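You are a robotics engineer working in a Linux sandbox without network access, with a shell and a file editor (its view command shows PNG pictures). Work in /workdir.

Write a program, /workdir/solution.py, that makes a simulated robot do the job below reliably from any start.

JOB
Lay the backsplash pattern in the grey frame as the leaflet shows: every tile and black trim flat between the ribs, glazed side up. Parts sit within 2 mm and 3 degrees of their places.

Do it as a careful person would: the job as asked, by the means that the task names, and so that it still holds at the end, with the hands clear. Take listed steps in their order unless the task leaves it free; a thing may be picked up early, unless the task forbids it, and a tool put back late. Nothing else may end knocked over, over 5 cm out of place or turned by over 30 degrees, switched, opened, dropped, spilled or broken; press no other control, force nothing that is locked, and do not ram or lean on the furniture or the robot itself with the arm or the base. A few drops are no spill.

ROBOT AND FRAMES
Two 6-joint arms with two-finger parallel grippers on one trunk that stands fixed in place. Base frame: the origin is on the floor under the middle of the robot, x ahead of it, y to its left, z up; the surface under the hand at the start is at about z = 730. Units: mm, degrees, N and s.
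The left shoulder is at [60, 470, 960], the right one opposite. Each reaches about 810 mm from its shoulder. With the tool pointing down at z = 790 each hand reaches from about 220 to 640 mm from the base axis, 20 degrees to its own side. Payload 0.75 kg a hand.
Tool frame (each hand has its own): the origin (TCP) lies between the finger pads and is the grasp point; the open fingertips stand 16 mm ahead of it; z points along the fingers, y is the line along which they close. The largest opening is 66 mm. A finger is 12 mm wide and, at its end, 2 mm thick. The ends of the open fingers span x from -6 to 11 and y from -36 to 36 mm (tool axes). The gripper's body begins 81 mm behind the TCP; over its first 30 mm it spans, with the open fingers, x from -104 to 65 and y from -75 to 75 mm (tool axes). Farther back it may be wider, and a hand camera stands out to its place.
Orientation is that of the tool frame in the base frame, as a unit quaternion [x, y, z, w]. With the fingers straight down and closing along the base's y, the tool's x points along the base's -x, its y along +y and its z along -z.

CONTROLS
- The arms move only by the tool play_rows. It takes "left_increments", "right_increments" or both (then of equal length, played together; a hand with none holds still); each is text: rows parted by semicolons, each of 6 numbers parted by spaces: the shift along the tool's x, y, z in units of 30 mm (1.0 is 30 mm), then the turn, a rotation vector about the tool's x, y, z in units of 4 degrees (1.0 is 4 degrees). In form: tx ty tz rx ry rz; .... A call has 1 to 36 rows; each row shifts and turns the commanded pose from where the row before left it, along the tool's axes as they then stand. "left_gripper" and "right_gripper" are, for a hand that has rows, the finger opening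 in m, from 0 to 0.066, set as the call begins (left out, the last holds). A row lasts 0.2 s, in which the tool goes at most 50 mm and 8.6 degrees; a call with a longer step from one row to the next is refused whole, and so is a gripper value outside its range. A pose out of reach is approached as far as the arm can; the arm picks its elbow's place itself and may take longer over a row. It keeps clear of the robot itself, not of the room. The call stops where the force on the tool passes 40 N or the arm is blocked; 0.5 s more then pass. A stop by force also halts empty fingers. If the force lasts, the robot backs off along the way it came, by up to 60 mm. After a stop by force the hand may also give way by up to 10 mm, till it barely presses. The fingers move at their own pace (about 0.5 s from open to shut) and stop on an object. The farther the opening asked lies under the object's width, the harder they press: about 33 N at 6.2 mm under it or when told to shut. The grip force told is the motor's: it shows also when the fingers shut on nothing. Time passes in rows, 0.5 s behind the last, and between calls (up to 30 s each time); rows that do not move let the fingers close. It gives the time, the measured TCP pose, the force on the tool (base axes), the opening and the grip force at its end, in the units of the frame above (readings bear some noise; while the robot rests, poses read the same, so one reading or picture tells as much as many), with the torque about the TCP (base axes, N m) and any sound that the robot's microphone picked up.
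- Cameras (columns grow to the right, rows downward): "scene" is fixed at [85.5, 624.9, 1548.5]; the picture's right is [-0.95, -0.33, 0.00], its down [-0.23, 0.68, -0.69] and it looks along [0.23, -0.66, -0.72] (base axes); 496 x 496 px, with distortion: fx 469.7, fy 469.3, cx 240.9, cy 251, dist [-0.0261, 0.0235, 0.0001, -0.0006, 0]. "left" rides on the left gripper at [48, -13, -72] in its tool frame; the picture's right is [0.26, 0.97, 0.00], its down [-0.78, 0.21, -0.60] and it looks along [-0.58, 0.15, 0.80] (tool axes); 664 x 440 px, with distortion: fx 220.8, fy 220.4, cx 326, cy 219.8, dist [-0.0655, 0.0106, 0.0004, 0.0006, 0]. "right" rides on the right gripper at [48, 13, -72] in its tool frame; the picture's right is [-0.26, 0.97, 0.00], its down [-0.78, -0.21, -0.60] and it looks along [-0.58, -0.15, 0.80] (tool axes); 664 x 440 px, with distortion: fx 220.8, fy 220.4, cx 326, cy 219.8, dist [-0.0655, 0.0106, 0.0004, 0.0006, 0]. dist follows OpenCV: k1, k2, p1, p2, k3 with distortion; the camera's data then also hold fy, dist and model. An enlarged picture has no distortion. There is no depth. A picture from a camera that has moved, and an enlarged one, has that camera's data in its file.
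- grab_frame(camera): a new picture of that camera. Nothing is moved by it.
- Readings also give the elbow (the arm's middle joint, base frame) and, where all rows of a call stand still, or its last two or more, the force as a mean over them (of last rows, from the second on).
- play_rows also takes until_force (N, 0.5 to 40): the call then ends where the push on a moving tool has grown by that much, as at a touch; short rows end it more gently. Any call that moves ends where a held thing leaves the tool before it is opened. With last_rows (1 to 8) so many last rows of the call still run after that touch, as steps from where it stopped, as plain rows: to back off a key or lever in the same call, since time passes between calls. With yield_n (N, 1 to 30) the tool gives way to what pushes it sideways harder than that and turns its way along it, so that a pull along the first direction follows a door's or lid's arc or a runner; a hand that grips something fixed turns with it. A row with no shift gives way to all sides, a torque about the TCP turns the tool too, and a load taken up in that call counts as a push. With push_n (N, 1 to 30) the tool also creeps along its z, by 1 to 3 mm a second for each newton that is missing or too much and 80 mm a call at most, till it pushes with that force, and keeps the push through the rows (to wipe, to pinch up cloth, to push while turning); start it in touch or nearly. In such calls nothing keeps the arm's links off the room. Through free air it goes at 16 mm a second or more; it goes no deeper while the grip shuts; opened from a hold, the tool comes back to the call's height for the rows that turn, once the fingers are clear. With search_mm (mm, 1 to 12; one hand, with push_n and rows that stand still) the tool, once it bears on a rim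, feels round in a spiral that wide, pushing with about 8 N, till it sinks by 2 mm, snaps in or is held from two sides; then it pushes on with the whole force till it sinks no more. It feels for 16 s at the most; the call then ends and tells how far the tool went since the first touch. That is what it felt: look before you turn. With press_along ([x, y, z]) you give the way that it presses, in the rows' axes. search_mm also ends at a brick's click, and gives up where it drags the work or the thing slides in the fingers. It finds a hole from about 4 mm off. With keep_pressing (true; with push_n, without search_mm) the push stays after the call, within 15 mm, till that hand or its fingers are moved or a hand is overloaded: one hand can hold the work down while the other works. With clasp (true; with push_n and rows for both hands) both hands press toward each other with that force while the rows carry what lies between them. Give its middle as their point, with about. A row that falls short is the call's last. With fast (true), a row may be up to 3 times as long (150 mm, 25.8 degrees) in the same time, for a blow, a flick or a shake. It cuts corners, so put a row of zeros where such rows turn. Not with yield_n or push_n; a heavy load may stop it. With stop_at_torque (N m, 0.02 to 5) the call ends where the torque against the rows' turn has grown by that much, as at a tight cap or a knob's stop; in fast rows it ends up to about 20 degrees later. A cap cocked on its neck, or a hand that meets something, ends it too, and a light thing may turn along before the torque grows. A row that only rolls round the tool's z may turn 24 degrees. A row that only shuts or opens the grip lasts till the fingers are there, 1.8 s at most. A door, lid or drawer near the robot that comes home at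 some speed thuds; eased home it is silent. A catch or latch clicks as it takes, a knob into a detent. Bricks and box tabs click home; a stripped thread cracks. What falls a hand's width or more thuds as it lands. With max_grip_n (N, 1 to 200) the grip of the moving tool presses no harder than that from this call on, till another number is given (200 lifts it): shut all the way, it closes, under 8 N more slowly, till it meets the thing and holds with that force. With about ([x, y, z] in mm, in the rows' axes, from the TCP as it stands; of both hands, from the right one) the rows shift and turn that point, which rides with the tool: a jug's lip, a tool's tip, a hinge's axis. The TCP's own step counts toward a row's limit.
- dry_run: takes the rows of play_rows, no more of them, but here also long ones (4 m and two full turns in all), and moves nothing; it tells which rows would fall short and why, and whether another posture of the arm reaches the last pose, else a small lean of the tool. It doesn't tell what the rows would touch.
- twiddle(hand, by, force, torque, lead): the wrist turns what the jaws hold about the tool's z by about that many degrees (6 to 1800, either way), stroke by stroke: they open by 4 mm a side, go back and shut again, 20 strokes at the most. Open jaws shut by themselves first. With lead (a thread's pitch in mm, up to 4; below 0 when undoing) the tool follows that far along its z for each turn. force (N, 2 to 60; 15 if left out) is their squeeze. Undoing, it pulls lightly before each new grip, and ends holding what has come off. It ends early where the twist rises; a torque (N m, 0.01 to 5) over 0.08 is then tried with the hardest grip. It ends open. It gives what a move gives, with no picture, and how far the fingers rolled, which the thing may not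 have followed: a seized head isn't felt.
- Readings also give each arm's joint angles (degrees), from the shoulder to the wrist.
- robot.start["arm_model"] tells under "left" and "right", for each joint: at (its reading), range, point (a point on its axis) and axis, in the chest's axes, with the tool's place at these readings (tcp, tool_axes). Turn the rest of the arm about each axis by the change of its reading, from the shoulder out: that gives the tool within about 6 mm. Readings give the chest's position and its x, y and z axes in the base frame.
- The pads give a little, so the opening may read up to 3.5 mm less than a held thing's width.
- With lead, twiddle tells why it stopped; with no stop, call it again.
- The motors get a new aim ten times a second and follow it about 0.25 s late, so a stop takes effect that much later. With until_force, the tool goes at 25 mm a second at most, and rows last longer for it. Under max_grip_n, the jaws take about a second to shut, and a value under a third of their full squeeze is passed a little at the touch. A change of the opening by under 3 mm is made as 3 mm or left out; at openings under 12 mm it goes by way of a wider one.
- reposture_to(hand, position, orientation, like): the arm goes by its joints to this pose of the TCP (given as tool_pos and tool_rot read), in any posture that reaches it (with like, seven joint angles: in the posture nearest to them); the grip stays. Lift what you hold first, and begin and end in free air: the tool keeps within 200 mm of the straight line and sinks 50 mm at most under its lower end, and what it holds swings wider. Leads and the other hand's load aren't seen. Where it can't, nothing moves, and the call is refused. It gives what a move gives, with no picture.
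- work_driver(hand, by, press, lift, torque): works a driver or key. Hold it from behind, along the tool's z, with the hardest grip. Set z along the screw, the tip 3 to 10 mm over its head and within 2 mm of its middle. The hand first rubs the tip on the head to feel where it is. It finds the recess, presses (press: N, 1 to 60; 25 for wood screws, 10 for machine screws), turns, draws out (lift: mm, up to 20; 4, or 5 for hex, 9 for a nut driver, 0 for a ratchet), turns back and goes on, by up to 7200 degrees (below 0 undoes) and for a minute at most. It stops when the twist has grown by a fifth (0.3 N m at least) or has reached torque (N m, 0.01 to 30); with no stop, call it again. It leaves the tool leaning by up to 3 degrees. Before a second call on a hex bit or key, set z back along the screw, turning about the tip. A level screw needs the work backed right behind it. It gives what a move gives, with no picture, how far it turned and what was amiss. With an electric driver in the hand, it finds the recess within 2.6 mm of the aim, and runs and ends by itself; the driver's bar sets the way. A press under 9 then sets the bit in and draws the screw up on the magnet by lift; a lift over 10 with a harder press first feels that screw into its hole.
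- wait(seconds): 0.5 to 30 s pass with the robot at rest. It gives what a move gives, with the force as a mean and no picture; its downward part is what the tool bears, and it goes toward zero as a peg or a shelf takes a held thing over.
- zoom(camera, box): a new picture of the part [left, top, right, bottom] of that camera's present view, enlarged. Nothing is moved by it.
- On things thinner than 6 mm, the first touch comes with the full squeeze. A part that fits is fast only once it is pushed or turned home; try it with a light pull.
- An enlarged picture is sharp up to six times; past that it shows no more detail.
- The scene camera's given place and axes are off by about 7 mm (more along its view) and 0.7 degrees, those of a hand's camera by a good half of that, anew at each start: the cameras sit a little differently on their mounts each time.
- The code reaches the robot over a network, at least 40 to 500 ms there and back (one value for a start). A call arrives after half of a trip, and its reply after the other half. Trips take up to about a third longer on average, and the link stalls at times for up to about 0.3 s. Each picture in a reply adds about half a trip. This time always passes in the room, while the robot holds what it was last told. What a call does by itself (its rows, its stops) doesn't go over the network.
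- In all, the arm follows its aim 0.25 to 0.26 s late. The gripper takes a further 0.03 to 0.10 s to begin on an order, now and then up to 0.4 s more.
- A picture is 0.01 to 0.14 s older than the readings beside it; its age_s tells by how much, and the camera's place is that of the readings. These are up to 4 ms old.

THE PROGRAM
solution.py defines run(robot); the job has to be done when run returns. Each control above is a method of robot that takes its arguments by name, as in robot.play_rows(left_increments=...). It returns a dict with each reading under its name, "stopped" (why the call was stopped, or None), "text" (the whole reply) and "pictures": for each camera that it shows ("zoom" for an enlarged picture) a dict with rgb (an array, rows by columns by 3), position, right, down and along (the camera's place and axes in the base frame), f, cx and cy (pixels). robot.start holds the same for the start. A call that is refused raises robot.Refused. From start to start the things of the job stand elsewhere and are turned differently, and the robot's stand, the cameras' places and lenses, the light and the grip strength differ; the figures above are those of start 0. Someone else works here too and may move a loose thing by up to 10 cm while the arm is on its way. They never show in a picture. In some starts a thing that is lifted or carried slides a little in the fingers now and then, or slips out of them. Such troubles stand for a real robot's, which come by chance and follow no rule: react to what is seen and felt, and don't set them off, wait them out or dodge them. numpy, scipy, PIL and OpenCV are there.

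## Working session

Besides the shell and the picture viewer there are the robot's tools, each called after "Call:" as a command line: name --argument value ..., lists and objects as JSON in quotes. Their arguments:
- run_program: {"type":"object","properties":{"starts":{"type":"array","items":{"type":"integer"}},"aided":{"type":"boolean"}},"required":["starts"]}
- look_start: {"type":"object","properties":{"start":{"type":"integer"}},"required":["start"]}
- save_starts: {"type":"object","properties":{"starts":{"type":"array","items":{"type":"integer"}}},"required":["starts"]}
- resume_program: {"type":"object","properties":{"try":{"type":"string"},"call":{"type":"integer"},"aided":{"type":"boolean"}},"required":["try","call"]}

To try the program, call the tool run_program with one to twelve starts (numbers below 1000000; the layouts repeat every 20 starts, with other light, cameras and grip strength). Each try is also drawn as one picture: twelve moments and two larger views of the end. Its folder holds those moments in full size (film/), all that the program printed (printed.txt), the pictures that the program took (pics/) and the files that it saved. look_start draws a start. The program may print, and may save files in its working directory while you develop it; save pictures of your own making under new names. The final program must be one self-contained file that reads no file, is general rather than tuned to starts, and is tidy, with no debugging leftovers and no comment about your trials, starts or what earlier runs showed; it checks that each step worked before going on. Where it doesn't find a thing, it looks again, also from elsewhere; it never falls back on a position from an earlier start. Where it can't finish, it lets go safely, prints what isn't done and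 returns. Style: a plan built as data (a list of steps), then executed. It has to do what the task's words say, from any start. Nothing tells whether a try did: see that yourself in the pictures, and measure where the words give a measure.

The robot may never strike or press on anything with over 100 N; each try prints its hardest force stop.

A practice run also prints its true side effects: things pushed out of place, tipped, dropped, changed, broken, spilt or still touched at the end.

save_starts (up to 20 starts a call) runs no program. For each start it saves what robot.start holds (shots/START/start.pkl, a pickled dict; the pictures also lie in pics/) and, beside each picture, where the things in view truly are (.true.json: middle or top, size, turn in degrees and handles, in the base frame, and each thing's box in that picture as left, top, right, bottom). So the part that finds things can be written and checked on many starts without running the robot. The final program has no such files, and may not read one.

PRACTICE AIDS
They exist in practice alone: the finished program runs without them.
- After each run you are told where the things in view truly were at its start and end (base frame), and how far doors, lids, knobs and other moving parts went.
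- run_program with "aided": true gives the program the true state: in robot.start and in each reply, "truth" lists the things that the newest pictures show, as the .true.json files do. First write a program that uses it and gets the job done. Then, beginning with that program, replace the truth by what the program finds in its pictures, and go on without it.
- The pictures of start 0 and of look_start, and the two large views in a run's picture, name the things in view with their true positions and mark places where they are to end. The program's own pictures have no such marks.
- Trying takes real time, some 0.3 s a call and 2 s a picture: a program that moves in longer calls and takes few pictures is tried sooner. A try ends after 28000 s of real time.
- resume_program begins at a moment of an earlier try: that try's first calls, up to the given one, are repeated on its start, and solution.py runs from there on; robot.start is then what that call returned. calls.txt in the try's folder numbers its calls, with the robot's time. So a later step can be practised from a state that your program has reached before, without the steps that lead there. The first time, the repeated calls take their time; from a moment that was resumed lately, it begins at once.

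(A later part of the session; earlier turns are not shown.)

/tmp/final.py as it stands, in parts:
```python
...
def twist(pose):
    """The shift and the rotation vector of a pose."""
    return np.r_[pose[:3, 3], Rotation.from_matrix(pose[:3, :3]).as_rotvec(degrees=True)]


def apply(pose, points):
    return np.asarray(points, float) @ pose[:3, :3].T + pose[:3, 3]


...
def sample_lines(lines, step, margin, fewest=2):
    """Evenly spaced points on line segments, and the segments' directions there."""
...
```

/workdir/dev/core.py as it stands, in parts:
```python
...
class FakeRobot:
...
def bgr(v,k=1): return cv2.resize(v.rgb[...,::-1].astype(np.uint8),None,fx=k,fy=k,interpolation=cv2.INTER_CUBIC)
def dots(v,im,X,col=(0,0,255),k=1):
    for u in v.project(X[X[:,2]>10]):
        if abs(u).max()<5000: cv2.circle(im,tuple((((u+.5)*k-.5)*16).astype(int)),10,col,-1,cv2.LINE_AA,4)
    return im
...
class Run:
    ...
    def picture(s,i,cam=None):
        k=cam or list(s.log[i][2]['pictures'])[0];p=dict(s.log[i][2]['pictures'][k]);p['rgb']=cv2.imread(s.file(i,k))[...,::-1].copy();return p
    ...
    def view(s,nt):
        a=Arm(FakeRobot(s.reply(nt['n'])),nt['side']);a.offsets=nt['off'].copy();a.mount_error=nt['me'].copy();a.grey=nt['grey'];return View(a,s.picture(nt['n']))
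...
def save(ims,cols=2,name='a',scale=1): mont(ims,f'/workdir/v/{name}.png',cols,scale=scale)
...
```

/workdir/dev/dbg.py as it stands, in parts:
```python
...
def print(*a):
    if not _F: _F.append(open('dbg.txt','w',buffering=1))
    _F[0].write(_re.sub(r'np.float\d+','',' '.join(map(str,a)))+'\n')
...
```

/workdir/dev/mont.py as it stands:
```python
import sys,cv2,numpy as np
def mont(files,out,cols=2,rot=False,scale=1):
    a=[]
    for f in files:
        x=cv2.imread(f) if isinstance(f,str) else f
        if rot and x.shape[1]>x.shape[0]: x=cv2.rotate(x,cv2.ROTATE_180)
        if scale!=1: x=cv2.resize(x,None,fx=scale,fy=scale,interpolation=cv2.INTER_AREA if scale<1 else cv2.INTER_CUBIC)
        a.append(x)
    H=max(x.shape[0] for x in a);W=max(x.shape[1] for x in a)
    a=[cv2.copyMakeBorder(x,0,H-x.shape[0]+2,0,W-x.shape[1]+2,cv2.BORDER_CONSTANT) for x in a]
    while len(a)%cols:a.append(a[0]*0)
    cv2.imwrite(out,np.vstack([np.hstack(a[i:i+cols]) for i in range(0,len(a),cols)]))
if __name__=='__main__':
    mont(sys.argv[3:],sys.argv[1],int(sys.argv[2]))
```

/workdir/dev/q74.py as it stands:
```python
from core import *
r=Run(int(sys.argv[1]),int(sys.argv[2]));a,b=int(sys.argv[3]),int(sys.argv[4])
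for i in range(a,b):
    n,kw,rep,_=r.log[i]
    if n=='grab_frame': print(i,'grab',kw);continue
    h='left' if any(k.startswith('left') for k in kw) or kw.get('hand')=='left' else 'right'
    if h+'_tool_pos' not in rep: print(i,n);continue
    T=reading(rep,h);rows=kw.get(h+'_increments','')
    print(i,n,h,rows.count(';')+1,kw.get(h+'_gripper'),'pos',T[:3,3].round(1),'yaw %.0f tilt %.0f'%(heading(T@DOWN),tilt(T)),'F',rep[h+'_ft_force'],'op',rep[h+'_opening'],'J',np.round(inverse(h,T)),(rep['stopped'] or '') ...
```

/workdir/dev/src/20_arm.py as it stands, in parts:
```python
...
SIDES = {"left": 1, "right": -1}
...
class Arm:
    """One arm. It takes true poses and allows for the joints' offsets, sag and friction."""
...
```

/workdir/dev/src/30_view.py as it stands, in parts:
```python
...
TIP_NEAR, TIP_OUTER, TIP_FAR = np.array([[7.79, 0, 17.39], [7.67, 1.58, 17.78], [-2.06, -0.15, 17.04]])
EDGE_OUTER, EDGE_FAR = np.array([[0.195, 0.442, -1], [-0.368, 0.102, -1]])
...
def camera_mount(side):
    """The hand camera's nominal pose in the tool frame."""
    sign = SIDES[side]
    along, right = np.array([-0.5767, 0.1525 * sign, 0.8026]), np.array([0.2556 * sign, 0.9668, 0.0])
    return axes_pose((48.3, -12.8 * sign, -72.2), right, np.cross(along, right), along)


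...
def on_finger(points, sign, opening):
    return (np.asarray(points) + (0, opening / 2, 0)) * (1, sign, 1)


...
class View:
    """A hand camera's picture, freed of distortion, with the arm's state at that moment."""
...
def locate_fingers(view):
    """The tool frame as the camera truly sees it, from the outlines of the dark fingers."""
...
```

```bash
cd /workdir/dev; python3 dig.py 038 | cut -c1-900
```

```text
== 038_start2020 ['calls 814 real s 1628 robot s 1232.2'] ['checkpoint 17 call 812']
   white square r1c2 lay:r@35 SLIP! <slip> lay:r@58
   white long r2c1 lay:l@237 SLIP! <slip> lay:l@260
   green long r3c1 lay:l@311 SLIP! <slip> lay:l@339
   green long r3c4 put_down:l@417 lay:r@435 SLIP! <slip> shove:r@466
   left trim lay:l@624 <the part is no longer where it was seen> lay:r@645 shove:l@667
== 038_start2027 ['calls 874 real s 1970 robot s 1501.5'] ['checkpoint 17 call 872']
   blue square r1c1 put_down:r@213 lay:l@230 shove:l@279 shove:l@289 shove:l@303 put_down:l@315 lay:l@339
== 038_start2034 ['calls 2217 real s 4885 robot s 4692.6'] ['checkpoint 12 call 700']
   blue square r1c4 lay:r@39 shove:l@68
   yellow square r3c2 lay:r@348 shove:l@380
   green long r3c1 lay:l@393 SLIP! <slip> lay:l@414
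   white long r2c4 lay:l@454 SLIP! <the part has left the fingers> shove:r@479
   green long r3c4 put_down:l@489 lay:r@506 shove:r@552
   far trim shove:l@700 <the part is not where it should be> shove:l@721 <the part is not where it should be> shove:r@1122 <the part is not where it should be> <<Could not lay the far trim: no part for the far trim is within reach. Not done: lay the far trim, la>>
== 038_start2037 ['calls 812 real s 1780 robot s 1760.5'] ['checkpoint 1 call 85']
   blue square r1c4 put_down:r@85 <the fingers did not come down beside the part> put_down:r@113 STOP! <the fingers did not come down beside the part> put_down:r@139 STOP! <the fingers did not come down beside the part> put_down:r@163 STOP! <the fingers did not come down beside the part> put_down:r@189 STOP! <the fingers did not come down beside the part> put_down:r@215 STOP! <the fingers did not come down beside the part> put_down:r@241 STOP! <the fingers did not come down beside the part> put_down:r@269 STOP! <the fingers did not come down beside the part> put_down:r@295 lay:l@313 <the fingers did not come down beside the part> <<Could not lay the far row of tiles: no part for the blue square tile at row 1, column 4 is within re>>
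== 038_start2041 ['calls 1313 real s 2861 robot s 1976.8'] ['checkpoint 13 call 699']
   white long r2c1 lay:l@276 SLIP! <slip> lay:l@299
   green long r3c1 lay:l@346 <the part is no longer where it was seen> lay:l@364 SLIP! <slip> put_down:l@387 lay:l@401
   green long r3c4 put_down:l@465 lay:r@483 <the fingers did not come down beside the part> lay:r@511 SLIP! <slip> lay:r@534
   left trim lay:l@699 <the part is not where it should be> lay:l@715 lay:l@755 lay:l@795 lay:l@829 lay:l@869 lay:l@907 lay:l@945 lay:l@985 lay:l@1027 lay:l@1065 lay:l@1105 lay:l@1147 lay:l@1185 lay:l@1233 lay:l@1271 <<Could not lay the left trim: the part is not where it should be. Not done: lay the left trim, lay th>>
== 038_start2042 ['calls 763 real s 1646 robot s 1259.6'] ['checkpoint 17 call 761']
== 038_start2043 ['calls 840 real s 1833 robot s 1451.0'] ['checkpoint 17 call 838']
   yellow square r3c5 lay:r@379 SLIP! <slip> lay:r@403
   green long r2c6 put_down:l@426 lay:r@445 SLIP! <slip> lay:r@471 SLIP! <slip> lay:r@500
   left trim lay:l@589 <the part is no longer where it was seen> put_down:r@603 lay:l@619 shove:l@649
== 038_start2044 ['calls 888 real s 1721 robot s 1292.0'] ['checkpoint 17 call 886']
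   blue square r1c3 put_down:r@132 lay:l@149 <the fingers did not come down beside the part> lay:l@177
   green long r2c6 put_down:l@529 <the part is no longer where it was seen> put_down:l@545 lay:r@561
== 038_start2045 ['calls 766 real s 1667 robot s 1290.5'] ['checkpoint 17 call 764']
   white long r2c1 lay:l@231 <the fingers did not come down beside the part> put_down:l@257 lay:l@271
   far trim lay:l@508 lay:l@536 shove:r@562
== 038_start2046 ['calls 698 real s 1499 robot s 1100.2'] ['checkpoint 17 call 696']
== 038_start2049 ['calls 679 real s 1544 robot s 1151.1'] ['checkpoint 12 call 620']
   green long r2c3 lay:l@215 SLIP! <slip> lay:l@236
   white long r2c1 lay:l@255 SLIP! <slip> lay:l@278
   white long r4c2 lay:l@350 SLIP! <slip> lay:l@371
   green long r3c4 lay:l@432 <the fingers did not come down beside the part> lay:l@458
   yellow square r3c5 lay:r@479 SLIP! <slip> lay:r@505 SLIP! <slip> lay:r@528
   far trim lay:l@620 shove:l@648 STOP! STOP! STOP! <slip> STOP! STOP! STOP! <<Could not lay the far trim: the left arm stopped on its way: stopped in row 5 (left hand): the force>>
== 038_start2051 ['calls 801 real s 1651 robot s 1177.2'] ['checkpoint 17 call 799']
   blue square r1c4 lay:r@77 shove:l@103
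   blue square r1c1 put_down:r@210 <the part is no longer where it was seen> put_down:r@228 lay:l@242
```

```bash
cd /workdir/dev; head -120 ../runs/038_start2037/dbg.txt | cut -c1-200 | grep -v "locate\|found" | head -90
```

```text
   frame left 554 613 moved [  9.54 -10.05  -4.26   0.63   1.74   2.67]
   frame left 534 569 moved [ 0.3  -1.93  0.74 -0.3   0.09  0.01]
   frame left 477 503 moved [-0.13  1.   -0.5  -0.11  0.06  0.04]
   frame right 546 598 moved [-4.13  3.13 -5.8   1.76 -0.42 -0.44]
   frame right 562 603 moved [-0.5   8.94  2.22  0.5  -0.57  0.14]
   frame right 553 579 moved [ 3.1  -8.68  0.01  0.04  0.12 -0.08]
   frame left 521 570 moved [-1.7  -0.1   0.28  0.04  0.07 -0.01]
   board [550.05  30.22] frame [555.39  32.05] [0.76, 0.76]
checkpoint 0 call 18
   frame left 496 597 moved [-2.32 -0.88  0.72  0.09  0.47  0.17]
   frame left 373 598 moved [-0.83 -0.72 -0.12  0.2   0.11 -0.01]
   survey missing {} 20
checkpoint 1 call 85
   STEP blue square tile at row 1, column 4 put_down right 16/0/0/8.0 call 85 
   part 84 84 moved [ 4.97 -0.07 -3.8   0.26 -0.49 -0.3 ] 213.0
   part 84 84 moved [ 0.38 -0.01  0.1  -0.04 -0.52  0.03] 264.0
   grasp miss [-1.64  0.5  -3.44 -0.11 -0.55 -0.74]
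blue square tile at row 1, column 4: the fingers did not come down beside the part
   frame left 589 721 moved [-1.3  -0.98  0.83  0.29 -0.07 -0.07]
   frame right 18 27 moved [-0.07 -1.86 -2.54  0.11  0.    0.02]
   frame right 75 142 moved [ 4.19 -0.93 -0.35 -0.11  0.09 -0.29]
   survey missing {} 20
   STEP blue square tile at row 1, column 4 put_down right 8/0/-12/8.0 call 113 
```

```bash
cd /workdir/dev; cat ../runs/038_start2037/dbg.txt | cut -c1-220 | grep -v "locate" | sed -n 12,140p; python3 q74.py 038 2037 85 95
```

```text
      found green long 0 [392.06 355.43 753.96  -0.     0.   179.1 ]
      found white long 0 [627.81 434.3  754.08   0.01   0.06   1.05]
      found white long 0 [509.58 353.6  754.28  -0.01   0.01   2.24]
      found green long 0 [625.55 268.91 753.82   0.1   -0.   177.31]
      found white long 0 [508.02 270.72 754.53  -0.01  -0.02   2.13]
      found blue square 0 [ 453.72 -292.74  753.8    -0.05    0.06 -177.57]
      found blue square 0 [ 374.01 -370.9   753.79    0.05   -0.02   91.53]
      found blue square 0 [ 357.23 -300.5   753.72    0.02   -0.05  126.8 ]
      found yellow square 0 [ 455.23 -379.36  754.05    0.01    0.    137.07]
      found white long 0 [384.2  263.17 753.97   0.11   0.05   1.27]
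      found black short trim 0 [348.79  91.82 762.06   0.01  -0.01  89.32]
   frame left 496 597 moved [-2.32 -0.88  0.72  0.09  0.47  0.17]
   frame left 373 598 moved [-0.83 -0.72 -0.12  0.2   0.11 -0.01]
      found black long trim 0 [350.24  38.14 764.16  -0.07   0.07  89.14]
      found black long trim 0 [390.94  28.5  762.01  -0.     0.    89.25]
      found blue square 0 [ 628.26 -289.43  753.8    -0.03    0.02  -97.88]
      found yellow square 0 [ 547.65 -287.62  754.07   -0.01   -0.02   98.28]
      found black short trim 0 [ 535.72 -224.97  762.      0.     -0.    179.26]
      found white square 0 [ 533.42 -370.88  754.26   -0.01    0.    177.35]
      found white square 0 [ 614.54 -371.32  754.15   -0.01    0.04  176.57]
   survey missing {} 20
checkpoint 1 call 85
   STEP blue square tile at row 1, column 4 put_down right 16/0/0/8.0 call 85 
   part 84 84 moved [ 4.97 -0.07 -3.8   0.26 -0.49 -0.3 ] 213.0
   part 84 84 moved [ 0.38 -0.01  0.1  -0.04 -0.52  0.03] 264.0
   grasp miss [-1.64  0.5  -3.44 -0.11 -0.55 -0.74]
blue square tile at row 1, column 4: the fingers did not come down beside the part
   frame left 589 721 moved [-1.3  -0.98  0.83  0.29 -0.07 -0.07]
   frame right 18 27 moved [-0.07 -1.86 -2.54  0.11  0.    0.02]
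   frame right 75 142 moved [ 4.19 -0.93 -0.35 -0.11  0.09 -0.29]
      found blue square 0 [ 460.09 -293.12  752.16   -0.46   -0.52   91.89]
   survey missing {} 20
   STEP blue square tile at row 1, column 4 put_down right 8/0/-12/8.0 call 113 
   frame right 6 11 moved [ 0.27 -2.   -2.95  0.07 -0.05  0.06]
   part 84 84 moved [-3.04  1.12 -2.49  0.09 -0.19  0.3 ] 211.0
   frame right 0 0 moved [ 0.  0.  0. -0.  0.  0.]
   part 84 84 moved [ 0.23  0.11  0.18 -0.04 -0.34 -0.02] 234.0
   [stopped] stopped in row 2 (right hand): the force on the tool passed its limit at 40 N (the readings are from after the stop); the commanded pose is now the measured one
   grasp miss [-2.94  0.27 -4.67  0.03 -0.5  -1.42]
blue square tile at row 1, column 4: the fingers did not come down beside the part
   frame left 605 718 moved [-0.33 -0.47  0.28  0.31 -0.09 -0.  ]
   frame right 14 25 moved [-0.1  -1.86 -2.52  0.12 -0.    0.03]
   frame right 72 148 moved [ 4.06 -0.76 -0.45 -0.11 -0.14 -0.2 ]
      found blue square 0 [ 460.1  -293.39  752.26    0.07   -0.65    2.21]
   survey missing {} 20
   STEP blue square tile at row 1, column 4 put_down right 16/0/-12/8.0 call 139 
   frame right 7 22 moved [-0.25 -1.53 -2.39  0.11 -0.05  0.05]
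   part 84 84 moved [-2.36  0.93 -1.89  0.08 -0.35  0.26] 208.0
   frame right 0 0 moved [ 0.  0.  0.  0. -0.  0.]
   part 84 84 moved [ 0.36 -0.06  0.21  0.18 -0.17  0.14] 190.0
   [stopped] stopped in row 2 (right hand): the force on the tool passed its limit at 42 N (the readings are from after the stop); the commanded pose is now the measured one
   grasp miss [-2.19  1.35 -3.63 -0.15 -0.15  0.69]
blue square tile at row 1, column 4: the fingers did not come down beside the part
   frame left 608 714 moved [-0.12 -0.16  0.24  0.3  -0.18  0.04]
   frame right 24 34 moved [-1.16 -1.45 -2.54  0.08  0.02 -0.01]
   frame right 75 148 moved [ 3.58 -0.78 -0.56 -0.06 -0.05 -0.25]
      found blue square 0 [ 459.58 -293.57  752.32   -0.46   -0.54   92.26]
   survey missing {} 20
   STEP blue square tile at row 1, column 4 put_down right 22/0/0/8.0 call 163 
   frame right 13 36 moved [ 0.82 -1.25 -2.04  0.05  0.01  0.01]
   part 84 84 moved [-1.13  0.7  -1.23  0.24 -0.46  0.27] 237.0
   frame right 4 12 moved [-1.   -0.53 -1.71  0.07  0.01 -0.01]
   part 84 84 moved [ 0.8   0.22  0.41 -0.08 -0.1  -0.11] 222.0
   [stopped] stopped in row 2 (right hand): the force on the tool passed its limit at 44 N (the readings are from after the stop); the commanded pose is now the measured one
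   grasp miss [-1.4  -0.52 -3.57 -0.07 -0.03 -0.89]
blue square tile at row 1, column 4: the fingers did not come down beside the part
   frame left 611 715 moved [ 0.   -0.41 -0.17  0.19 -0.11  0.05]
   frame right 15 22 moved [-0.1  -1.74 -2.59  0.08  0.02  0.02]
   frame right 83 149 moved [ 3.1  -0.58 -0.55 -0.08 -0.04 -0.17]
      found blue square 0 [ 459.69 -293.41  752.51   -0.43   -0.58   92.36]
   survey missing {} 20
   STEP blue square tile at row 1, column 4 put_down right 22/0/12/8.0 call 189 
   frame right 13 30 moved [ 0.43 -1.09 -2.09  0.04  0.    0.05]
   part 84 84 moved [-1.17  0.85 -1.21  0.1  -0.31  0.14] 395.0
   frame right 2 7 moved [ 0.15 -0.67 -1.44  0.05 -0.01  0.  ]
   part 84 84 moved [ 0.46  0.19  0.56 -0.16  0.01 -0.11] 383.0
   [stopped] stopped in row 2 (right hand): the force on the tool passed its limit at 40 N (the readings are from after the stop); the commanded pose is now the measured one
   grasp miss [-2.39 -0.55 -3.18  0.37 -0.31 -1.24]
blue square tile at row 1, column 4: the fingers did not come down beside the part
   frame left 606 709 moved [-0.09 -0.05  0.01  0.23 -0.08  0.04]
   frame right 21 32 moved [-1.55 -1.66 -2.89  0.08  0.05 -0.02]
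   frame right 75 147 moved [ 2.03 -0.58 -0.54  0.    0.3  -0.16]
      found blue square 0 [ 459.43 -293.65  752.36   -0.47   -0.6    92.23]
   survey missing {} 20
   STEP blue square tile at row 1, column 4 put_down right 22/0/-12/8.0 call 215 
   frame right 13 32 moved [ 0.7  -1.41 -2.22  0.05  0.03 -0.  ]
   part 84 84 moved [-0.79  0.35 -1.29  0.07 -0.54  0.09] 182.0
   frame right 1 4 moved [ 0.27 -0.96 -1.99  0.06 -0.02  0.01]
   part 84 84 moved [ 0.64 -0.16  0.36  0.12  0.1   0.14] 158.0
   [stopped] stopped in row 1 (right hand): the force on the tool passed its limit at 40 N (the readings are from after the stop); the commanded pose is now the measured one
   grasp miss [-3.23  0.61 -3.13 -0.08 -1.05 -1.15]
blue square tile at row 1, column 4: the fingers did not come down beside the part
   frame left 608 714 moved [ 0.07  0.06 -0.13  0.18 -0.07  0.05]
   frame right 15 24 moved [-0.16 -1.63 -2.56  0.06  0.01  0.04]
   frame right 71 141 moved [ 2.59 -0.71 -0.54 -0.03  0.07 -0.25]
      found blue square 0 [ 459.41 -293.8   752.5    -0.52   -0.58   92.19]
   survey missing {} 20
   STEP blue square tile at row 1, column 4 put_down right 8/0/0/8.0 call 241 
   frame right 8 13 moved [ 0.55 -1.76 -2.74  0.02  0.01  0.05]
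   part 84 84 moved [-2.74  1.81 -2.18  0.01 -0.08  0.2 ] 294.0
   frame right 0 0 moved [ 0.  0.  0. -0. -0. -0.]
   part 84 84 moved [ 0.21  0.07  0.25 -0.08 -0.13  0.  ] 322.0
   [stopped] stopped in row 2 (right hand): the force on the tool passed its limit at 45 N (the readings are from after the stop); the commanded pose is now the measured one
   grasp miss [-0.46  0.14 -4.37 -0.09 -0.15 -1.59]
blue square tile at row 1, column 4: the fingers did not come down beside the part
   frame left 591 709 moved [ 0.45 -0.42  0.24  0.13 -0.07  0.04]
   frame right 17 26 moved [-1.63 -1.14 -3.01  0.01  0.08 -0.03]
   frame right 69 137 moved [ 2.55 -0.73 -1.01 -0.09 -0.03 -0.21]
      found blue square 0 [ 459.53 -293.89  752.38   -0.48   -0.51   92.21]
   survey missing {} 20
   STEP blue square tile at row 1, column 4 put_down right 16/0/12/8.0 call 269 
   frame right 9 19 moved [-0.13 -1.35 -2.14  0.07  0.04  0.01]
   part 84 84 moved [-1.74  1.72 -1.4   0.21 -0.21  0.18] 413.0
   frame right 0 0 moved [ 0.  0.  0.  0. -0. -0.]
   part 84 84 moved [ 0.5  -0.24  0.39 -0.04 -0.01  0.05] 409.0
   [stopped] stopped in row 1 (right hand): the force on the tool passed its limit at 48 N (the readings are from after the stop); the commanded pose is now the measured one
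   grasp miss [-0.43 -0.44 -3.46 -0.06 -0.38  0.24]
blue square tile at row 1, column 4: the fingers did not come down beside the part
   frame left 561 706 moved [-0.05 -0.34  0.1   0.08 -0.14  0.  ]
   frame right 25 35 moved [-2.07 -1.38 -2.89  0.04  0.05 -0.  ]
   frame right 82 151 moved [ 2.3  -0.51 -0.91 -0.06  0.11 -0.21]
      found blue square 0 [ 459.52 -293.98  752.3     0.08   -0.64    2.27]
   survey missing {} 20
   STEP blue square tile at row 1, column 4 put_down right 16/0/0/5.0 call 295 
   frame right 14 25 moved [-1.13 -1.23 -2.65  0.04  0.06 -0.  ]
   part 84 84 moved [-1.52  1.4  -1.73  0.08 -0.31  0.14] 272.0
   frame right 1 2 moved [ 0.02 -0.83 -1.69  0.04  0.02  0.01]
   part 84 84 moved [ 0.14 -0.    0.25 -0.22 -0.1  -0.11] 296.0
   grasp miss [ 0.64  0.99 -0.82 -0.27 -0.13  1.1 ]
85 grab {'camera': 'right'}
86 play_rows right 12 0.059 pos [ 459.8 -284.2  793.8] yaw 2 tilt 18 F [1.1, 1.5, 3.5] op 58.9 J [ 27.  25. 113. -13.  26.  36.]   []
87 grab {'camera': 'right'}
88 play_rows right 1 None pos [ 464.1 -285.2  769.7] yaw 2 tilt 18 F [-4.8, -2.2, 3.5] op 58.9 J [ 27.  29. 112. -14.  23.  37.]   []
89 grab {'camera': 'right'}
90 play_rows right 3 None pos [ 469.2 -284.   761.6] yaw 1 tilt 19 F [-2.0, -0.9, 3.5] op 58.9 J [ 27.  31. 112. -17.  20.  40.]   []
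91 play_rows right 1 None pos [ 466.7 -285.   764.4] yaw 2 tilt 18 F [5.3, 1.7, -5.2] op 58.9 J [ 27.  30. 112. -16.  22.  39.]   []
92 play_rows right 2 None pos [ 467.1 -285.1  761.1] yaw 2 tilt 19 F [-4.3, -0.4, 12.4] op 58.9 J [ 27.  30. 112. -17.  21.  40.]   []
93 play_rows right 1 None pos [ 467.  -285.3  763.1] yaw 2 tilt 19 F [3.1, -0.2, -6.3] op 58.9 J [ 27.  30. 112. -16.  21.  39.]   []
94 play_rows right 2 None pos [ 468.2 -285.2  761.1] yaw 2 tilt 19 F [-5.6, -3.5, 13.5] op 58.9 J [ 27.  31. 112. -17.  20.  40.]   []
```

```bash
cd /workdir/dev; cat core.py; cat q57.py; cat > q92.py <<'E'
import sys,pickle,glob,numpy as np
np.set_printoptions(precision=2,suppress=True,linewidth=200)
for f in sorted(glob.glob(f'/workdir/runs/{sys.argv[1]}_start*')):
    log,notes=pickle.load(open(f+'/log.pkl','rb'))
    for s in ('left','right'):
        ns=[n for n in notes if n['side']==s]
        print(f[-9:],s[0],ns[0]['me'],'end',ns[-1]['me'],'off',ns[-1]['off'])
E
python3 q92.py 038
```

```text
import glob,os,pickle,json,sys,time
_d=os.path.dirname(os.path.abspath(__file__))
for _f in sorted(glob.glob(_d+'/src/[0-9]*.py')): exec(compile(open(_f).read(),_f,'exec'))
from mont import mont
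np.set_printoptions(precision=2,suppress=True,linewidth=200)
class FakeRobot:
    def __init__(s,start): s.start=start
def bgr(v,k=1): return cv2.resize(v.rgb[...,::-1].astype(np.uint8),None,fx=k,fy=k,interpolation=cv2.INTER_CUBIC)
def dots(v,im,X,col=(0,0,255),k=1):
    for u in v.project(X[X[:,2]>10]):
        if abs(u).max()<5000: cv2.circle(im,tuple((((u+.5)*k-.5)*16).astype(int)),10,col,-1,cv2.LINE_AA,4)
    return im
def outl(im,m,col=(0,255,0)):
    cv2.drawContours(im,cv2.findContours(m.astype(np.uint8),cv2.RETR_LIST,cv2.CHAIN_APPROX_NONE)[0],-1,col,1);return im
def shot(s): return pickle.load(open(f'/workdir/shots/{s}/start.pkl','rb'))
class Run:
    def __init__(s,n,st=None):
        s.dir=glob.glob(f'/workdir/runs/{n:03d}_start{"*" if st is None else st}')[0];s.log,s.notes=pickle.load(open(s.dir+'/log.pkl','rb'))
        import re;m=re.findall(r'^calls (\d+)',open((glob.glob(s.dir+'/dbg.txt')+[s.dir+'/printed.txt'])[0]).read(),re.M);k=int(m[-1])+1-len(s.log) if m else 0
        grabs=[i for i,l in enumerate(s.log) if l[0]=='grab_frame']
        if len(grabs)==len(s.notes):
            for i,nt in list(zip(grabs,s.notes))[::-1]: nt['i']=i
            out=[];last=0
            for nt in s.notes:
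                seg=s.log[last:nt['i']+1];last=nt['i']+1;pad=nt['n']+1-len(out)-len(seg);out+=(seg[:1]+[('x',{},{},0)]*pad+seg[1:]) if len(seg)>1 else [('x',{},{},0)]*pad+seg
            s.log=out+s.log[last:]
        else: s.log=s.log[:1]+[('x',{},{},0)]*k+s.log[1:]
    def note(s,n): return [x for x in s.notes if x['n']==n][0]
    def picture(s,i,cam=None):
        k=cam or list(s.log[i][2]['pictures'])[0];p=dict(s.log[i][2]['pictures'][k]);p['rgb']=cv2.imread(s.file(i,k))[...,::-1].copy();return p
    def file(s,i,k):
        if i==0: return f'{s.dir}/pics/000_{k}.png'
        fs=sorted((f for f in glob.glob(s.dir+'/pics/*.png') if '/000_' not in f),key=lambda f:int(os.path.basename(f).split('_')[0]))
        return fs[-sum(1 for l in s.log[i:] if l[2].get('pictures'))]
    def reply(s,i):
        while i and 'left_tool_pos' not in s.log[i][2]: i-=1
        return s.log[i][2] if 'left_tool_pos' in s.log[i][2] else shot(0)
    def view(s,nt):
        a=Arm(FakeRobot(s.reply(nt['n'])),nt['side']);a.offsets=nt['off'].copy();a.mount_error=nt['me'].copy();a.grey=nt['grey'];return View(a,s.picture(nt['n']))
    def commands(s,h):
        T=reading(s.log[0][2],h)
        for i,(n,kw,r,_) in enumerate(s.log):
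            if n=='play_rows' and h+'_increments' in kw:
                for row in kw[h+'_increments'].split(';'): T=T@motion(*np.array(row.split(),float)*[30,30,30,4,4,4])
                yield i,T,reading(r,h),r
def show_part(v,p,pose,m=None,k=2,crop=True,others=()):
    m=v.covered() if m is None else m
    es=list(part_edges(v,p,pose,m,others));im=show_edges(v,pose,es,k,4);e=es[0]
    outl(im,cv2.resize(m.astype(np.uint8),None,fx=k,fy=k,interpolation=cv2.INTER_NEAREST),(255,128,0))
    if crop:
        u=v.project(apply(pose,e.points));c=((u.clip(0,[im.shape[1]/k,im.shape[0]/k]).min(0)+u.clip(0,[im.shape[1]/k,im.shape[0]/k]).max(0))/2*k).astype(int)
        x0=int(np.clip(c[0]-260,0,max(0,im.shape[1]-520)));y0=int(np.clip(c[1]-220,0,max(0,im.shape[0]-440)));im=im[y0:y0+440,x0:x0+520]
    return im
def say(*a): print('  ',*a)
PL={p.name:p for p in itertools.chain(*LEAFLET)}
def parts_of(nt): return [Part(a,b,p.copy(),*r,place=PL.get(n),seat=s) for a,b,p,n,s,*r in nt['parts']]
def save(ims,cols=2,name='a',scale=1): mont(ims,f'/workdir/v/{name}.png',cols,scale=scale)
def show_edges(v,pose,sets,k=2,reach=3):
    im=bgr(v,k)
    for e in sets:
        X=apply(pose,e.points);ok=(X[:,2]>15)&(norm(X,axis=1)<2.3*v.focal)&~v.at(e.hidden,v.project(X));dots(v,im,X[ok],(0,0,255),k)
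        for u in e.find(v,pose,reach)[2]: cv2.circle(im,tuple((((u+.5)*k-.5)*16).astype(int)),12,(0,255,0),-1,cv2.LINE_AA,4)
    return im
from core import *
ims=[]
for a in sys.argv[1:]:
    n,s,c=map(int,a.split(':'));r=Run(n,s);nt=[x for x in r.notes if x['n']>=c][0];print(a,nt['n'],nt['tag']);v=r.view(nt);ims.append(bgr(v)[20:-60,20:-20])
save(ims,2)
start2020 l [ 6.15  0.07 -1.51  0.19 -0.25 -0.1 ] end [ 5.57  0.03 -1.04 -0.05 -0.08 -0.19] off [ 0.62 -0.01 -0.06 -1.87 -1.85  4.11]
start2020 r [ 3.5   1.47 -3.07  0.43 -0.42 -0.44] end [ 2.72  1.35 -2.01  0.53 -0.37 -0.42] off [ 0.44 -0.29  0.7  -1.81 -2.68 -0.21]
start2027 l [ 3.68  0.73 -4.17 -0.25 -0.31  0.33] end [ 3.18  0.68 -3.34 -0.47 -0.17  0.39] off [ 0.57  0.2  -0.38 -2.26 -1.19 -1.86]
start2027 r [ 1.98  1.37 -0.46 -0.68  0.16  0.28] end [ 1.61  1.24 -0.15 -0.65  0.39  0.26] off [ 0.58 -0.01  0.12 -2.51 -0.99  0.46]
start2034 l [ 0.72 -5.43  1.85  0.38 -0.07  0.29] end [ 0.16 -5.31  2.55  0.27 -0.14  0.27] off [ 0.55 -0.24  0.46 -1.57 -1.04  0.84]
start2034 r [-2.39 -2.82  8.15 -0.18 -0.27  0.01] end [-4.6  -3.54 10.49 -0.05 -0.17 -0.02] off [-0.24 -0.01 -0.07  0.43 -0.13  1.13]
start2037 l [ 5.65  1.06 -7.88 -0.03 -0.3  -0.34] end [ 5.75  1.15 -7.95 -0.44 -0.51 -0.39] off [-0.79  0.64 -0.19  0.9  -2.34  1.89]
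start2037 r [-1.26  4.23 -3.13  0.29  0.1   0.85] end [-2.03  4.25 -1.24  0.64 -0.01  0.84] off [ 0.07 -0.28  0.5  -1.37  1.46  0.73]
start2041 l [ 2.22 -2.71 -3.54 -0.18 -0.19  0.29] end [ 1.61 -3.02 -4.24 -0.51 -0.03  0.21] off [-0.16 -0.86  1.32 -0.14 -2.31  3.27]
start2041 r [ 1.55  0.23  1.12 -0.12 -0.01  0.23] end [ 0.98  0.07  2.12  0.02 -0.02  0.24] off [-0.74 -0.07 -0.05  1.34 -0.32 -0.34]
start2042 l [-5.51  2.07 -1.04  0.36 -0.51 -0.05] end [-6.21  1.98 -0.13  0.24 -0.58 -0.06] off [ 0.18 -0.15  0.17  0.64  1.69  0.56]
start2042 r [ 5.03  3.48 -6.63 -0.14 -0.2   0.2 ] end [ 4.35  3.42 -6.01  0.19 -0.11  0.26] off [-0.85 -0.71  0.49  3.71  0.22 -2.62]
start2043 l [-4.71  0.17  2.92  0.15 -0.03  0.22] end [-5.44  0.15  3.73  0.13 -0.08  0.22] off [ 0.58 -0.01  0.17 -0.24  0.95 -0.3 ]
start2043 r [-2.24 -3.24 -1.34 -0.2  -0.3   0.16] end [-2.95 -3.47 -0.45 -0.   -0.26  0.14] off [ 1.88  0.24 -0.43 -3.15 -1.27  1.39]
start2044 l [ 0.17 -3.38 -1.69 -0.16 -0.4   0.19] end [-0.42 -3.32 -1.1  -0.19 -0.35  0.18] off [-0.13  0.28 -0.29  1.72  1.3  -0.01]
start2044 r [-1.41 -0.36  2.   -0.09  0.07 -0.07] end [-1.89 -0.4   2.25  0.15  0.42 -0.09] off [-0.64 -0.15 -0.08  2.73  0.08  0.63]
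start2045 l [-3.37  2.71  1.55  0.11 -0.34  0.1 ] end [-4.08  2.82  2.36  0.06 -0.26  0.1 ] off [ 1.45 -0.34  0.58 -1.58  0.7   0.05]
start2045 r [ 2.6   1.45  3.43  0.15 -0.01 -0.58] end [ 1.95  1.35  4.15  0.14 -0.05 -0.54] off [ 2.29  0.05 -0.13 -3.96 -2.73 -1.87]
start2046 l [ 1.93  3.26 -0.32  0.05 -0.22  0.22] end [ 1.42  3.16  0.03 -0.13 -0.13  0.26] off [ 1.18  0.15 -0.53 -3.13 -0.33 -1.48]
start2046 r [ 0.76  0.65 -4.48 -0.27  0.15 -0.12] end [ 0.31  0.55 -3.77 -0.4   0.28 -0.14] off [ 1.28  0.38 -0.72 -3.49 -1.12  0.73]
start2049 l [ 4.19  0.7   0.05  0.1  -0.44  0.23] end [ 3.9   0.72  0.68 -0.15 -0.34  0.26] off [ 0.26 -0.24  0.23 -3.02 -2.03 -1.43]
start2049 r [ 3.18  0.16  1.89 -0.06 -0.17 -0.17] end [ 2.74 -0.1   2.44 -0.07 -0.19 -0.14] off [-0.25 -0.17  0.43 -1.87  1.59 -1.56]
start2051 l [-2.67 -0.4  -1.35 -0.15 -0.13  0.48] end [-3.22 -0.46 -1.   -0.31 -0.12  0.4 ] off [ 0.01 -0.19  0.43 -0.21 -1.02  3.43]
start2051 r [-6.12 -4.09  4.94 -0.09 -0.13 -0.26] end [-7.92 -4.83  6.4  -0.03  0.02 -0.21] off [ 1.04  0.03 -0.15 -2.98 -0.21 -2.12]
```

```bash
cd /workdir/dev; cat > q93.py <<'E'
from core import *
ims=[]
for a in sys.argv[1:]:
    n,s,c=map(int,a.split(':'));r=Run(n,s);nt=[x for x in r.notes if x['n']>=c][0];v=r.view(nt);print(a,nt['n'],nt['tag'],v.opening,v.arm.mount_error)
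    f=locate_fingers(v);print(twist(camera_mount(v.arm.side)@f.pose),f.agreeing,f.visible)
    im=bgr(v,2)
    outline_=[TIP_OUTER + 28 * EDGE_OUTER, TIP_OUTER, TIP_NEAR, TIP_FAR, TIP_FAR + 30 * EDGE_FAR]
    for sg in (1,-1):
        c=on_finger(outline_,sg,v.opening);P=sample_lines(list(zip(c,c[1:])),1.5,0.2)[0]
        dots(v,im,apply(v.from_tool,P),(0,0,255),2);dots(v,im,apply(f.pose,P),(0,255,0),2)
    ims.append(im[250:850,300:1150])
save(ims,2)
E
python3 q93.py 38:2037:87 38:2037:89 38:2037:117 38:2037:10
```

```text
38:2037:87 87 pick 58.9 [-1.26  4.25 -3.07  0.49  0.02  0.83]
[-3.8   0.89  4.69  0.3  -0.04 -0.66] 137 144
38:2037:89 89 pick 58.9 [-1.26  4.25 -3.07  0.49  0.02  0.83]
[-3.86  0.96  4.89  0.38  0.01 -0.58] 142 144
38:2037:117 117 pick 58.9 [-1.26  4.25 -3.06  0.4   0.03  0.82]
[-3.89  0.95  5.    0.44  0.02 -0.54] 133 144
38:2037:10 11 at 65.9 [-1.26  4.23 -3.13  0.29  0.1   0.85]
[-3.89  0.96  4.82  0.44  0.02 -0.5 ] 144 144
```

View /workdir/v/a.png

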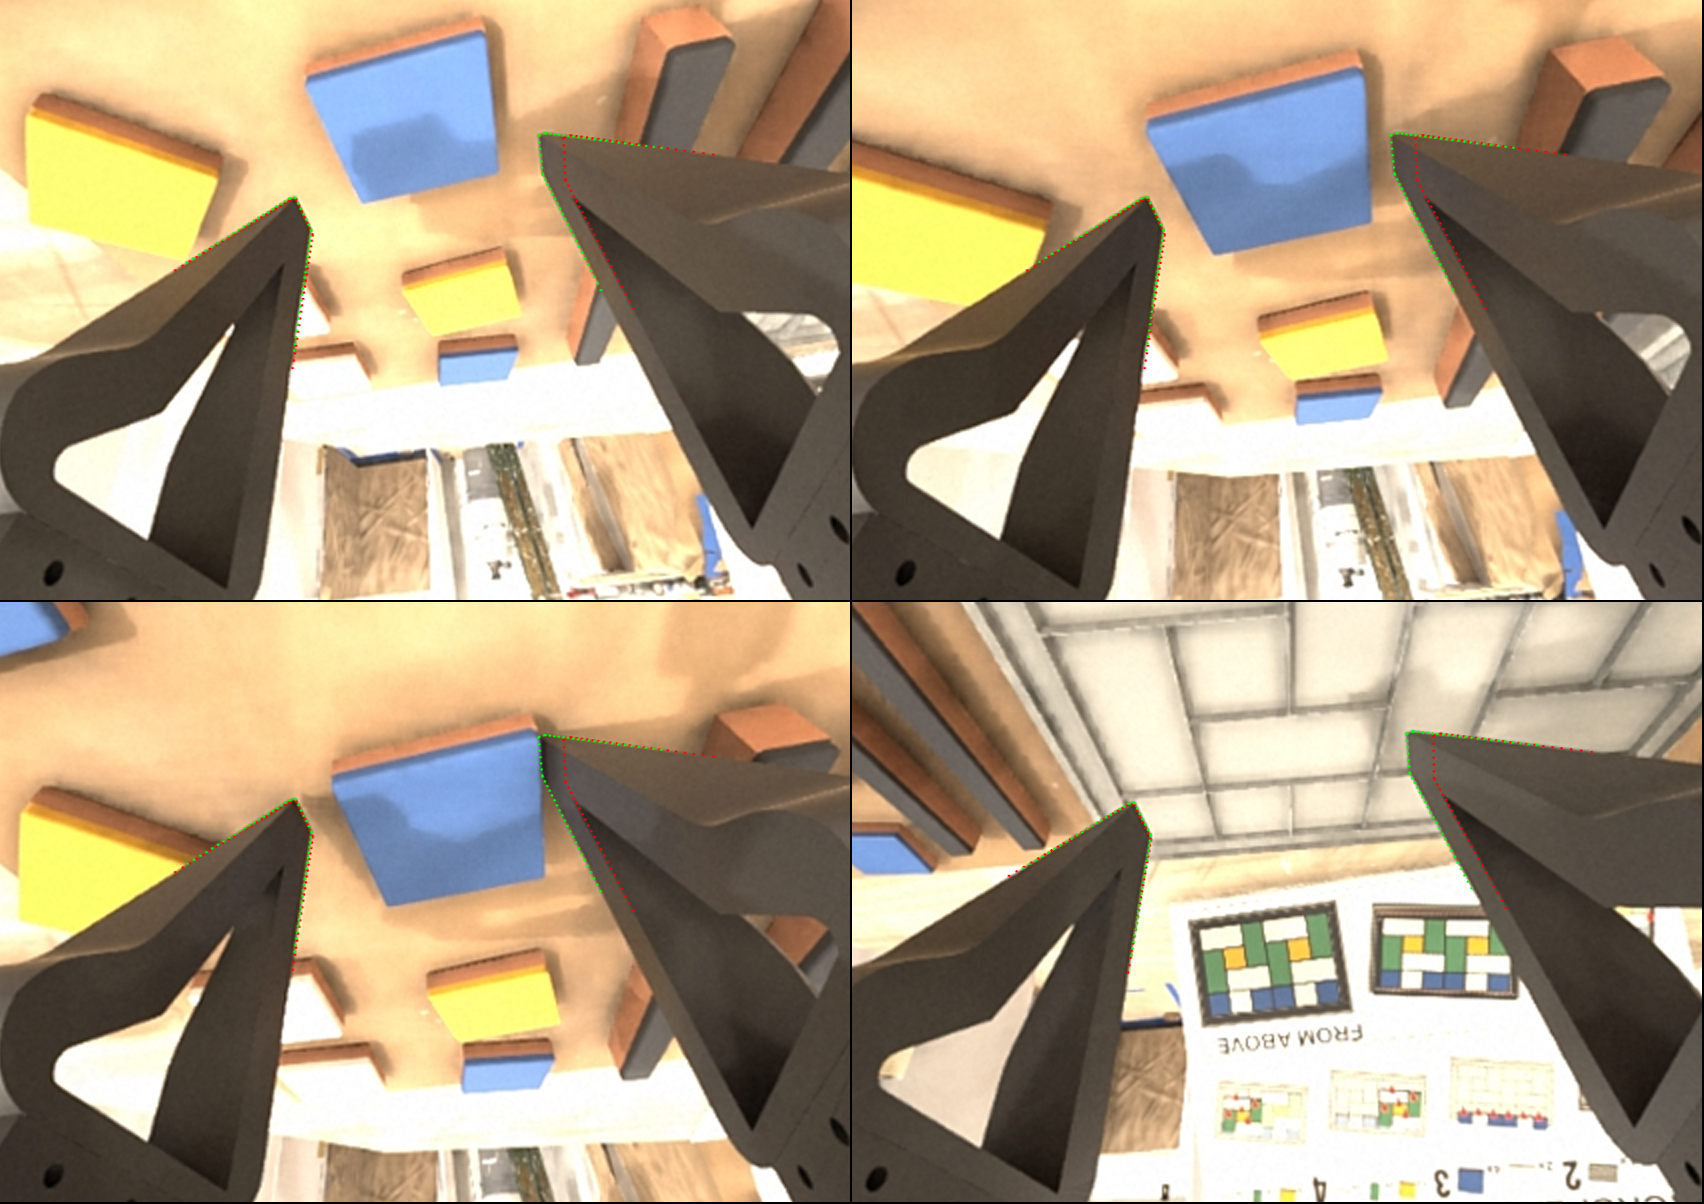

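```bash
cd /workdir/dev; cat > q94.py <<'E'
from core import *
import re
out=[]
for d in sorted(glob.glob('/workdir/runs/03[4-8]_start*')+glob.glob('/workdir/runs/028_start*')):
    n,s=map(int,re.findall(r'(\d+)_start(\d+)',d)[0])
    try: r=Run(n,s)
    except Exception as e: continue
    if not r.notes or r.notes[0]['n']>20: continue
    for side in SIDES:
        a=Arm(FakeRobot(r.log[0][2]),side);v=View(a,r.picture(0,side));fs=[locate_fingers(v)]
        for nt in [x for x in r.notes if x['side']==side][:5]: fs.append(locate_fingers(r.view(nt)))
        T=np.array([twist(camera_mount(side)@f.pose) for f in fs]);m=np.median(T,0);e=norm((T-m)[:,:3],axis=1)
        out.append((n,s,side,e,[f.support for f in fs]))
        if e.max()>0.8 or min(f.support for f in fs)<0.85: print(n,s,side,e,np.array([f.support for f in fs]))
E=np.array([o[3] for o in out]);S=np.array([o[4] for o in out]);print(len(E),np.percentile(E,[50,90,99],axis=0))
print('best-support err',np.percentile(E[np.arange(len(E)),S.argmax(1)],[50,90,100]))
E
time python3 q94.py
```

```text
28 200 right [0.08 0.05 0.06 0.1  8.09 0.01] [0.99 0.91 0.99 0.95 0.8  1.  ]
28 201 right [0.08 0.02 0.03 0.02 0.11 0.08] [1.   0.94 0.99 0.93 0.85 0.81]
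28 202 right [0.02 0.03 0.01 0.05 0.03 0.03] [0.99 0.96 0.99 1.   0.83 0.98]
28 210 right [0.02 0.05 0.05 0.22 0.04 0.05] [1.   0.83 1.   0.94 0.93 0.99]
28 216 right [0.   0.06 0.03 0.   0.11 0.06] [1.   0.97 0.99 0.92 0.84 0.83]
28 218 right [0.03 0.02 0.02 0.03 0.17 0.03] [0.94 0.92 0.99 0.94 0.78 0.86]
34 200 right [0.03 0.08 0.11 0.14 8.03 8.24] [0.99 0.9  0.99 0.96 0.8  0.86]
34 202 right [0.01 0.02 0.01 0.07 0.02 0.02] [0.99 0.95 1.   0.99 0.84 0.98]
34 323 right [0.08 0.06 0.02 0.06 0.13 0.08] [0.99 0.94 1.   0.99 0.88 0.83]
34 324 right [0.04 0.02 0.02 0.02 0.03 0.04] [0.81 0.99 0.95 0.99 0.82 0.99]
34 332 right [0.08 0.02 0.02 0.05 0.17 0.1 ] [1.   0.94 0.99 0.95 0.9  0.81]
34 346 right [0.02 0.03 0.03 0.19 0.01 0.02] [1.   0.93 1.   0.97 0.96 0.81]
34 372 right [0.08 0.08 0.04 0.07 0.03 0.09] [1.   0.91 1.   0.92 0.84 0.82]
34 386 right [0.19 0.07 0.02 0.04 0.26 8.88] [0.99 0.95 1.   0.98 0.97 0.81]
34 399 right [0.09 0.04 0.02 0.03 0.06 0.03] [1.   0.89 0.9  0.99 0.98 0.77]
36 2000 right [0.12 0.06 0.01 0.11 0.16 0.12] [0.95 0.88 1.   0.97 0.77 0.83]
36 2001 right [0.01 0.03 0.01 0.06 0.25 0.07] [0.99 0.92 1.   0.97 0.92 0.79]
36 2002 right [0.03 0.01 0.01 0.05 0.01 0.06] [1.   0.96 1.   1.   0.85 0.99]
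36 2004 right [0.02 0.01 0.04 0.01 0.01 0.02] [1.   0.95 0.97 0.98 0.83 0.98]
36 2005 right [0.02 0.07 0.06 0.08 0.01 0.08] [1.   0.98 0.99 0.97 0.79 1.  ]
36 2009 right [0.09 0.05 0.02 0.03 0.03 0.03] [1.   0.96 1.   0.97 0.88 0.83]
36 2013 right [0.04 0.03 0.06 0.05 0.03 0.04] [1.   0.95 1.   0.98 0.81 0.96]
37 2020 right [0.12 0.05 0.02 0.08 0.19 0.15] [0.98 0.93 0.99 0.94 0.83 0.85]
37 2022 right [0.02 0.06 0.09 0.02 0.06 0.06] [1.   0.98 1.   1.   0.83 0.97]
37 2024 right [0.02 0.01 0.1  0.08 0.01 0.05] [1.   0.96 0.94 0.97 0.83 0.98]
37 2026 right [0.11 0.09 0.05 0.13 0.12 0.06] [0.96 0.92 1.   0.93 0.94 0.84]
37 2027 left [0.06 0.03 0.05 0.02 0.02 0.02] [0.81 0.98 1.   0.97 0.97 0.99]
37 2027 right [0.04 0.02 0.01 0.01 0.03 0.01] [1.   0.98 0.95 0.98 0.85 0.98]
37 2028 right [0.02 0.01 0.01 0.03 0.04 0.05] [0.97 0.96 1.   0.98 0.83 1.  ]
37 2034 right [0.05 0.02 0.02 0.23 0.22 0.04] [1.   0.97 0.98 0.9  0.82 0.91]
37 2037 right [4.48 4.48 4.48 4.5  4.59 4.48] [0.9 1.  1.  0.9 1.  0.9]
38 2020 right [0.12 0.04 0.02 0.01 0.18 0.07] [0.98 0.93 1.   0.99 0.81 1.  ]
38 2027 left [0.05 0.02 0.06 0.05 0.02 0.02] [0.81 0.97 0.99 0.99 0.97 0.99]
38 2027 right [0.03 0.02 0.01 0.01 0.03 0.02] [1.   0.98 0.94 0.98 0.83 0.99]
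38 2034 right [0.06 0.04 0.04 0.12 0.23 0.05] [1.   0.97 0.99 0.98 0.83 0.92]
38 2037 right [4.57 4.42 4.5  4.42 4.45 4.62] [0.9  1.   1.   1.   0.83 0.83]
38 2041 right [0.04 0.04 0.02 0.09 0.09 0.03] [1.   0.95 0.99 0.94 0.83 1.  ]
38 2042 right [0.02 0.02 0.05 0.02 0.05 0.04] [0.99 0.94 0.98 1.   0.79 0.98]
38 2045 right [0.08 0.04 0.05 0.09 0.03 0.03] [0.97 0.99 1.   0.98 0.82 1.  ]
38 2049 right [0.03 0.05 0.01 0.03 0.21 0.02] [1.   0.98 1.   0.96 0.85 0.82]
112 [[0.04 0.03 0.02 0.03 0.03 0.05]
 [0.1  0.07 0.06 0.11 0.17 0.1 ]
 [4.01 3.94 4.   3.96 7.65 7.84]]
best-support err [0.03 0.08 4.48]
real	1m29.582s
user	1m24.529s
sys	0m4.867s
```

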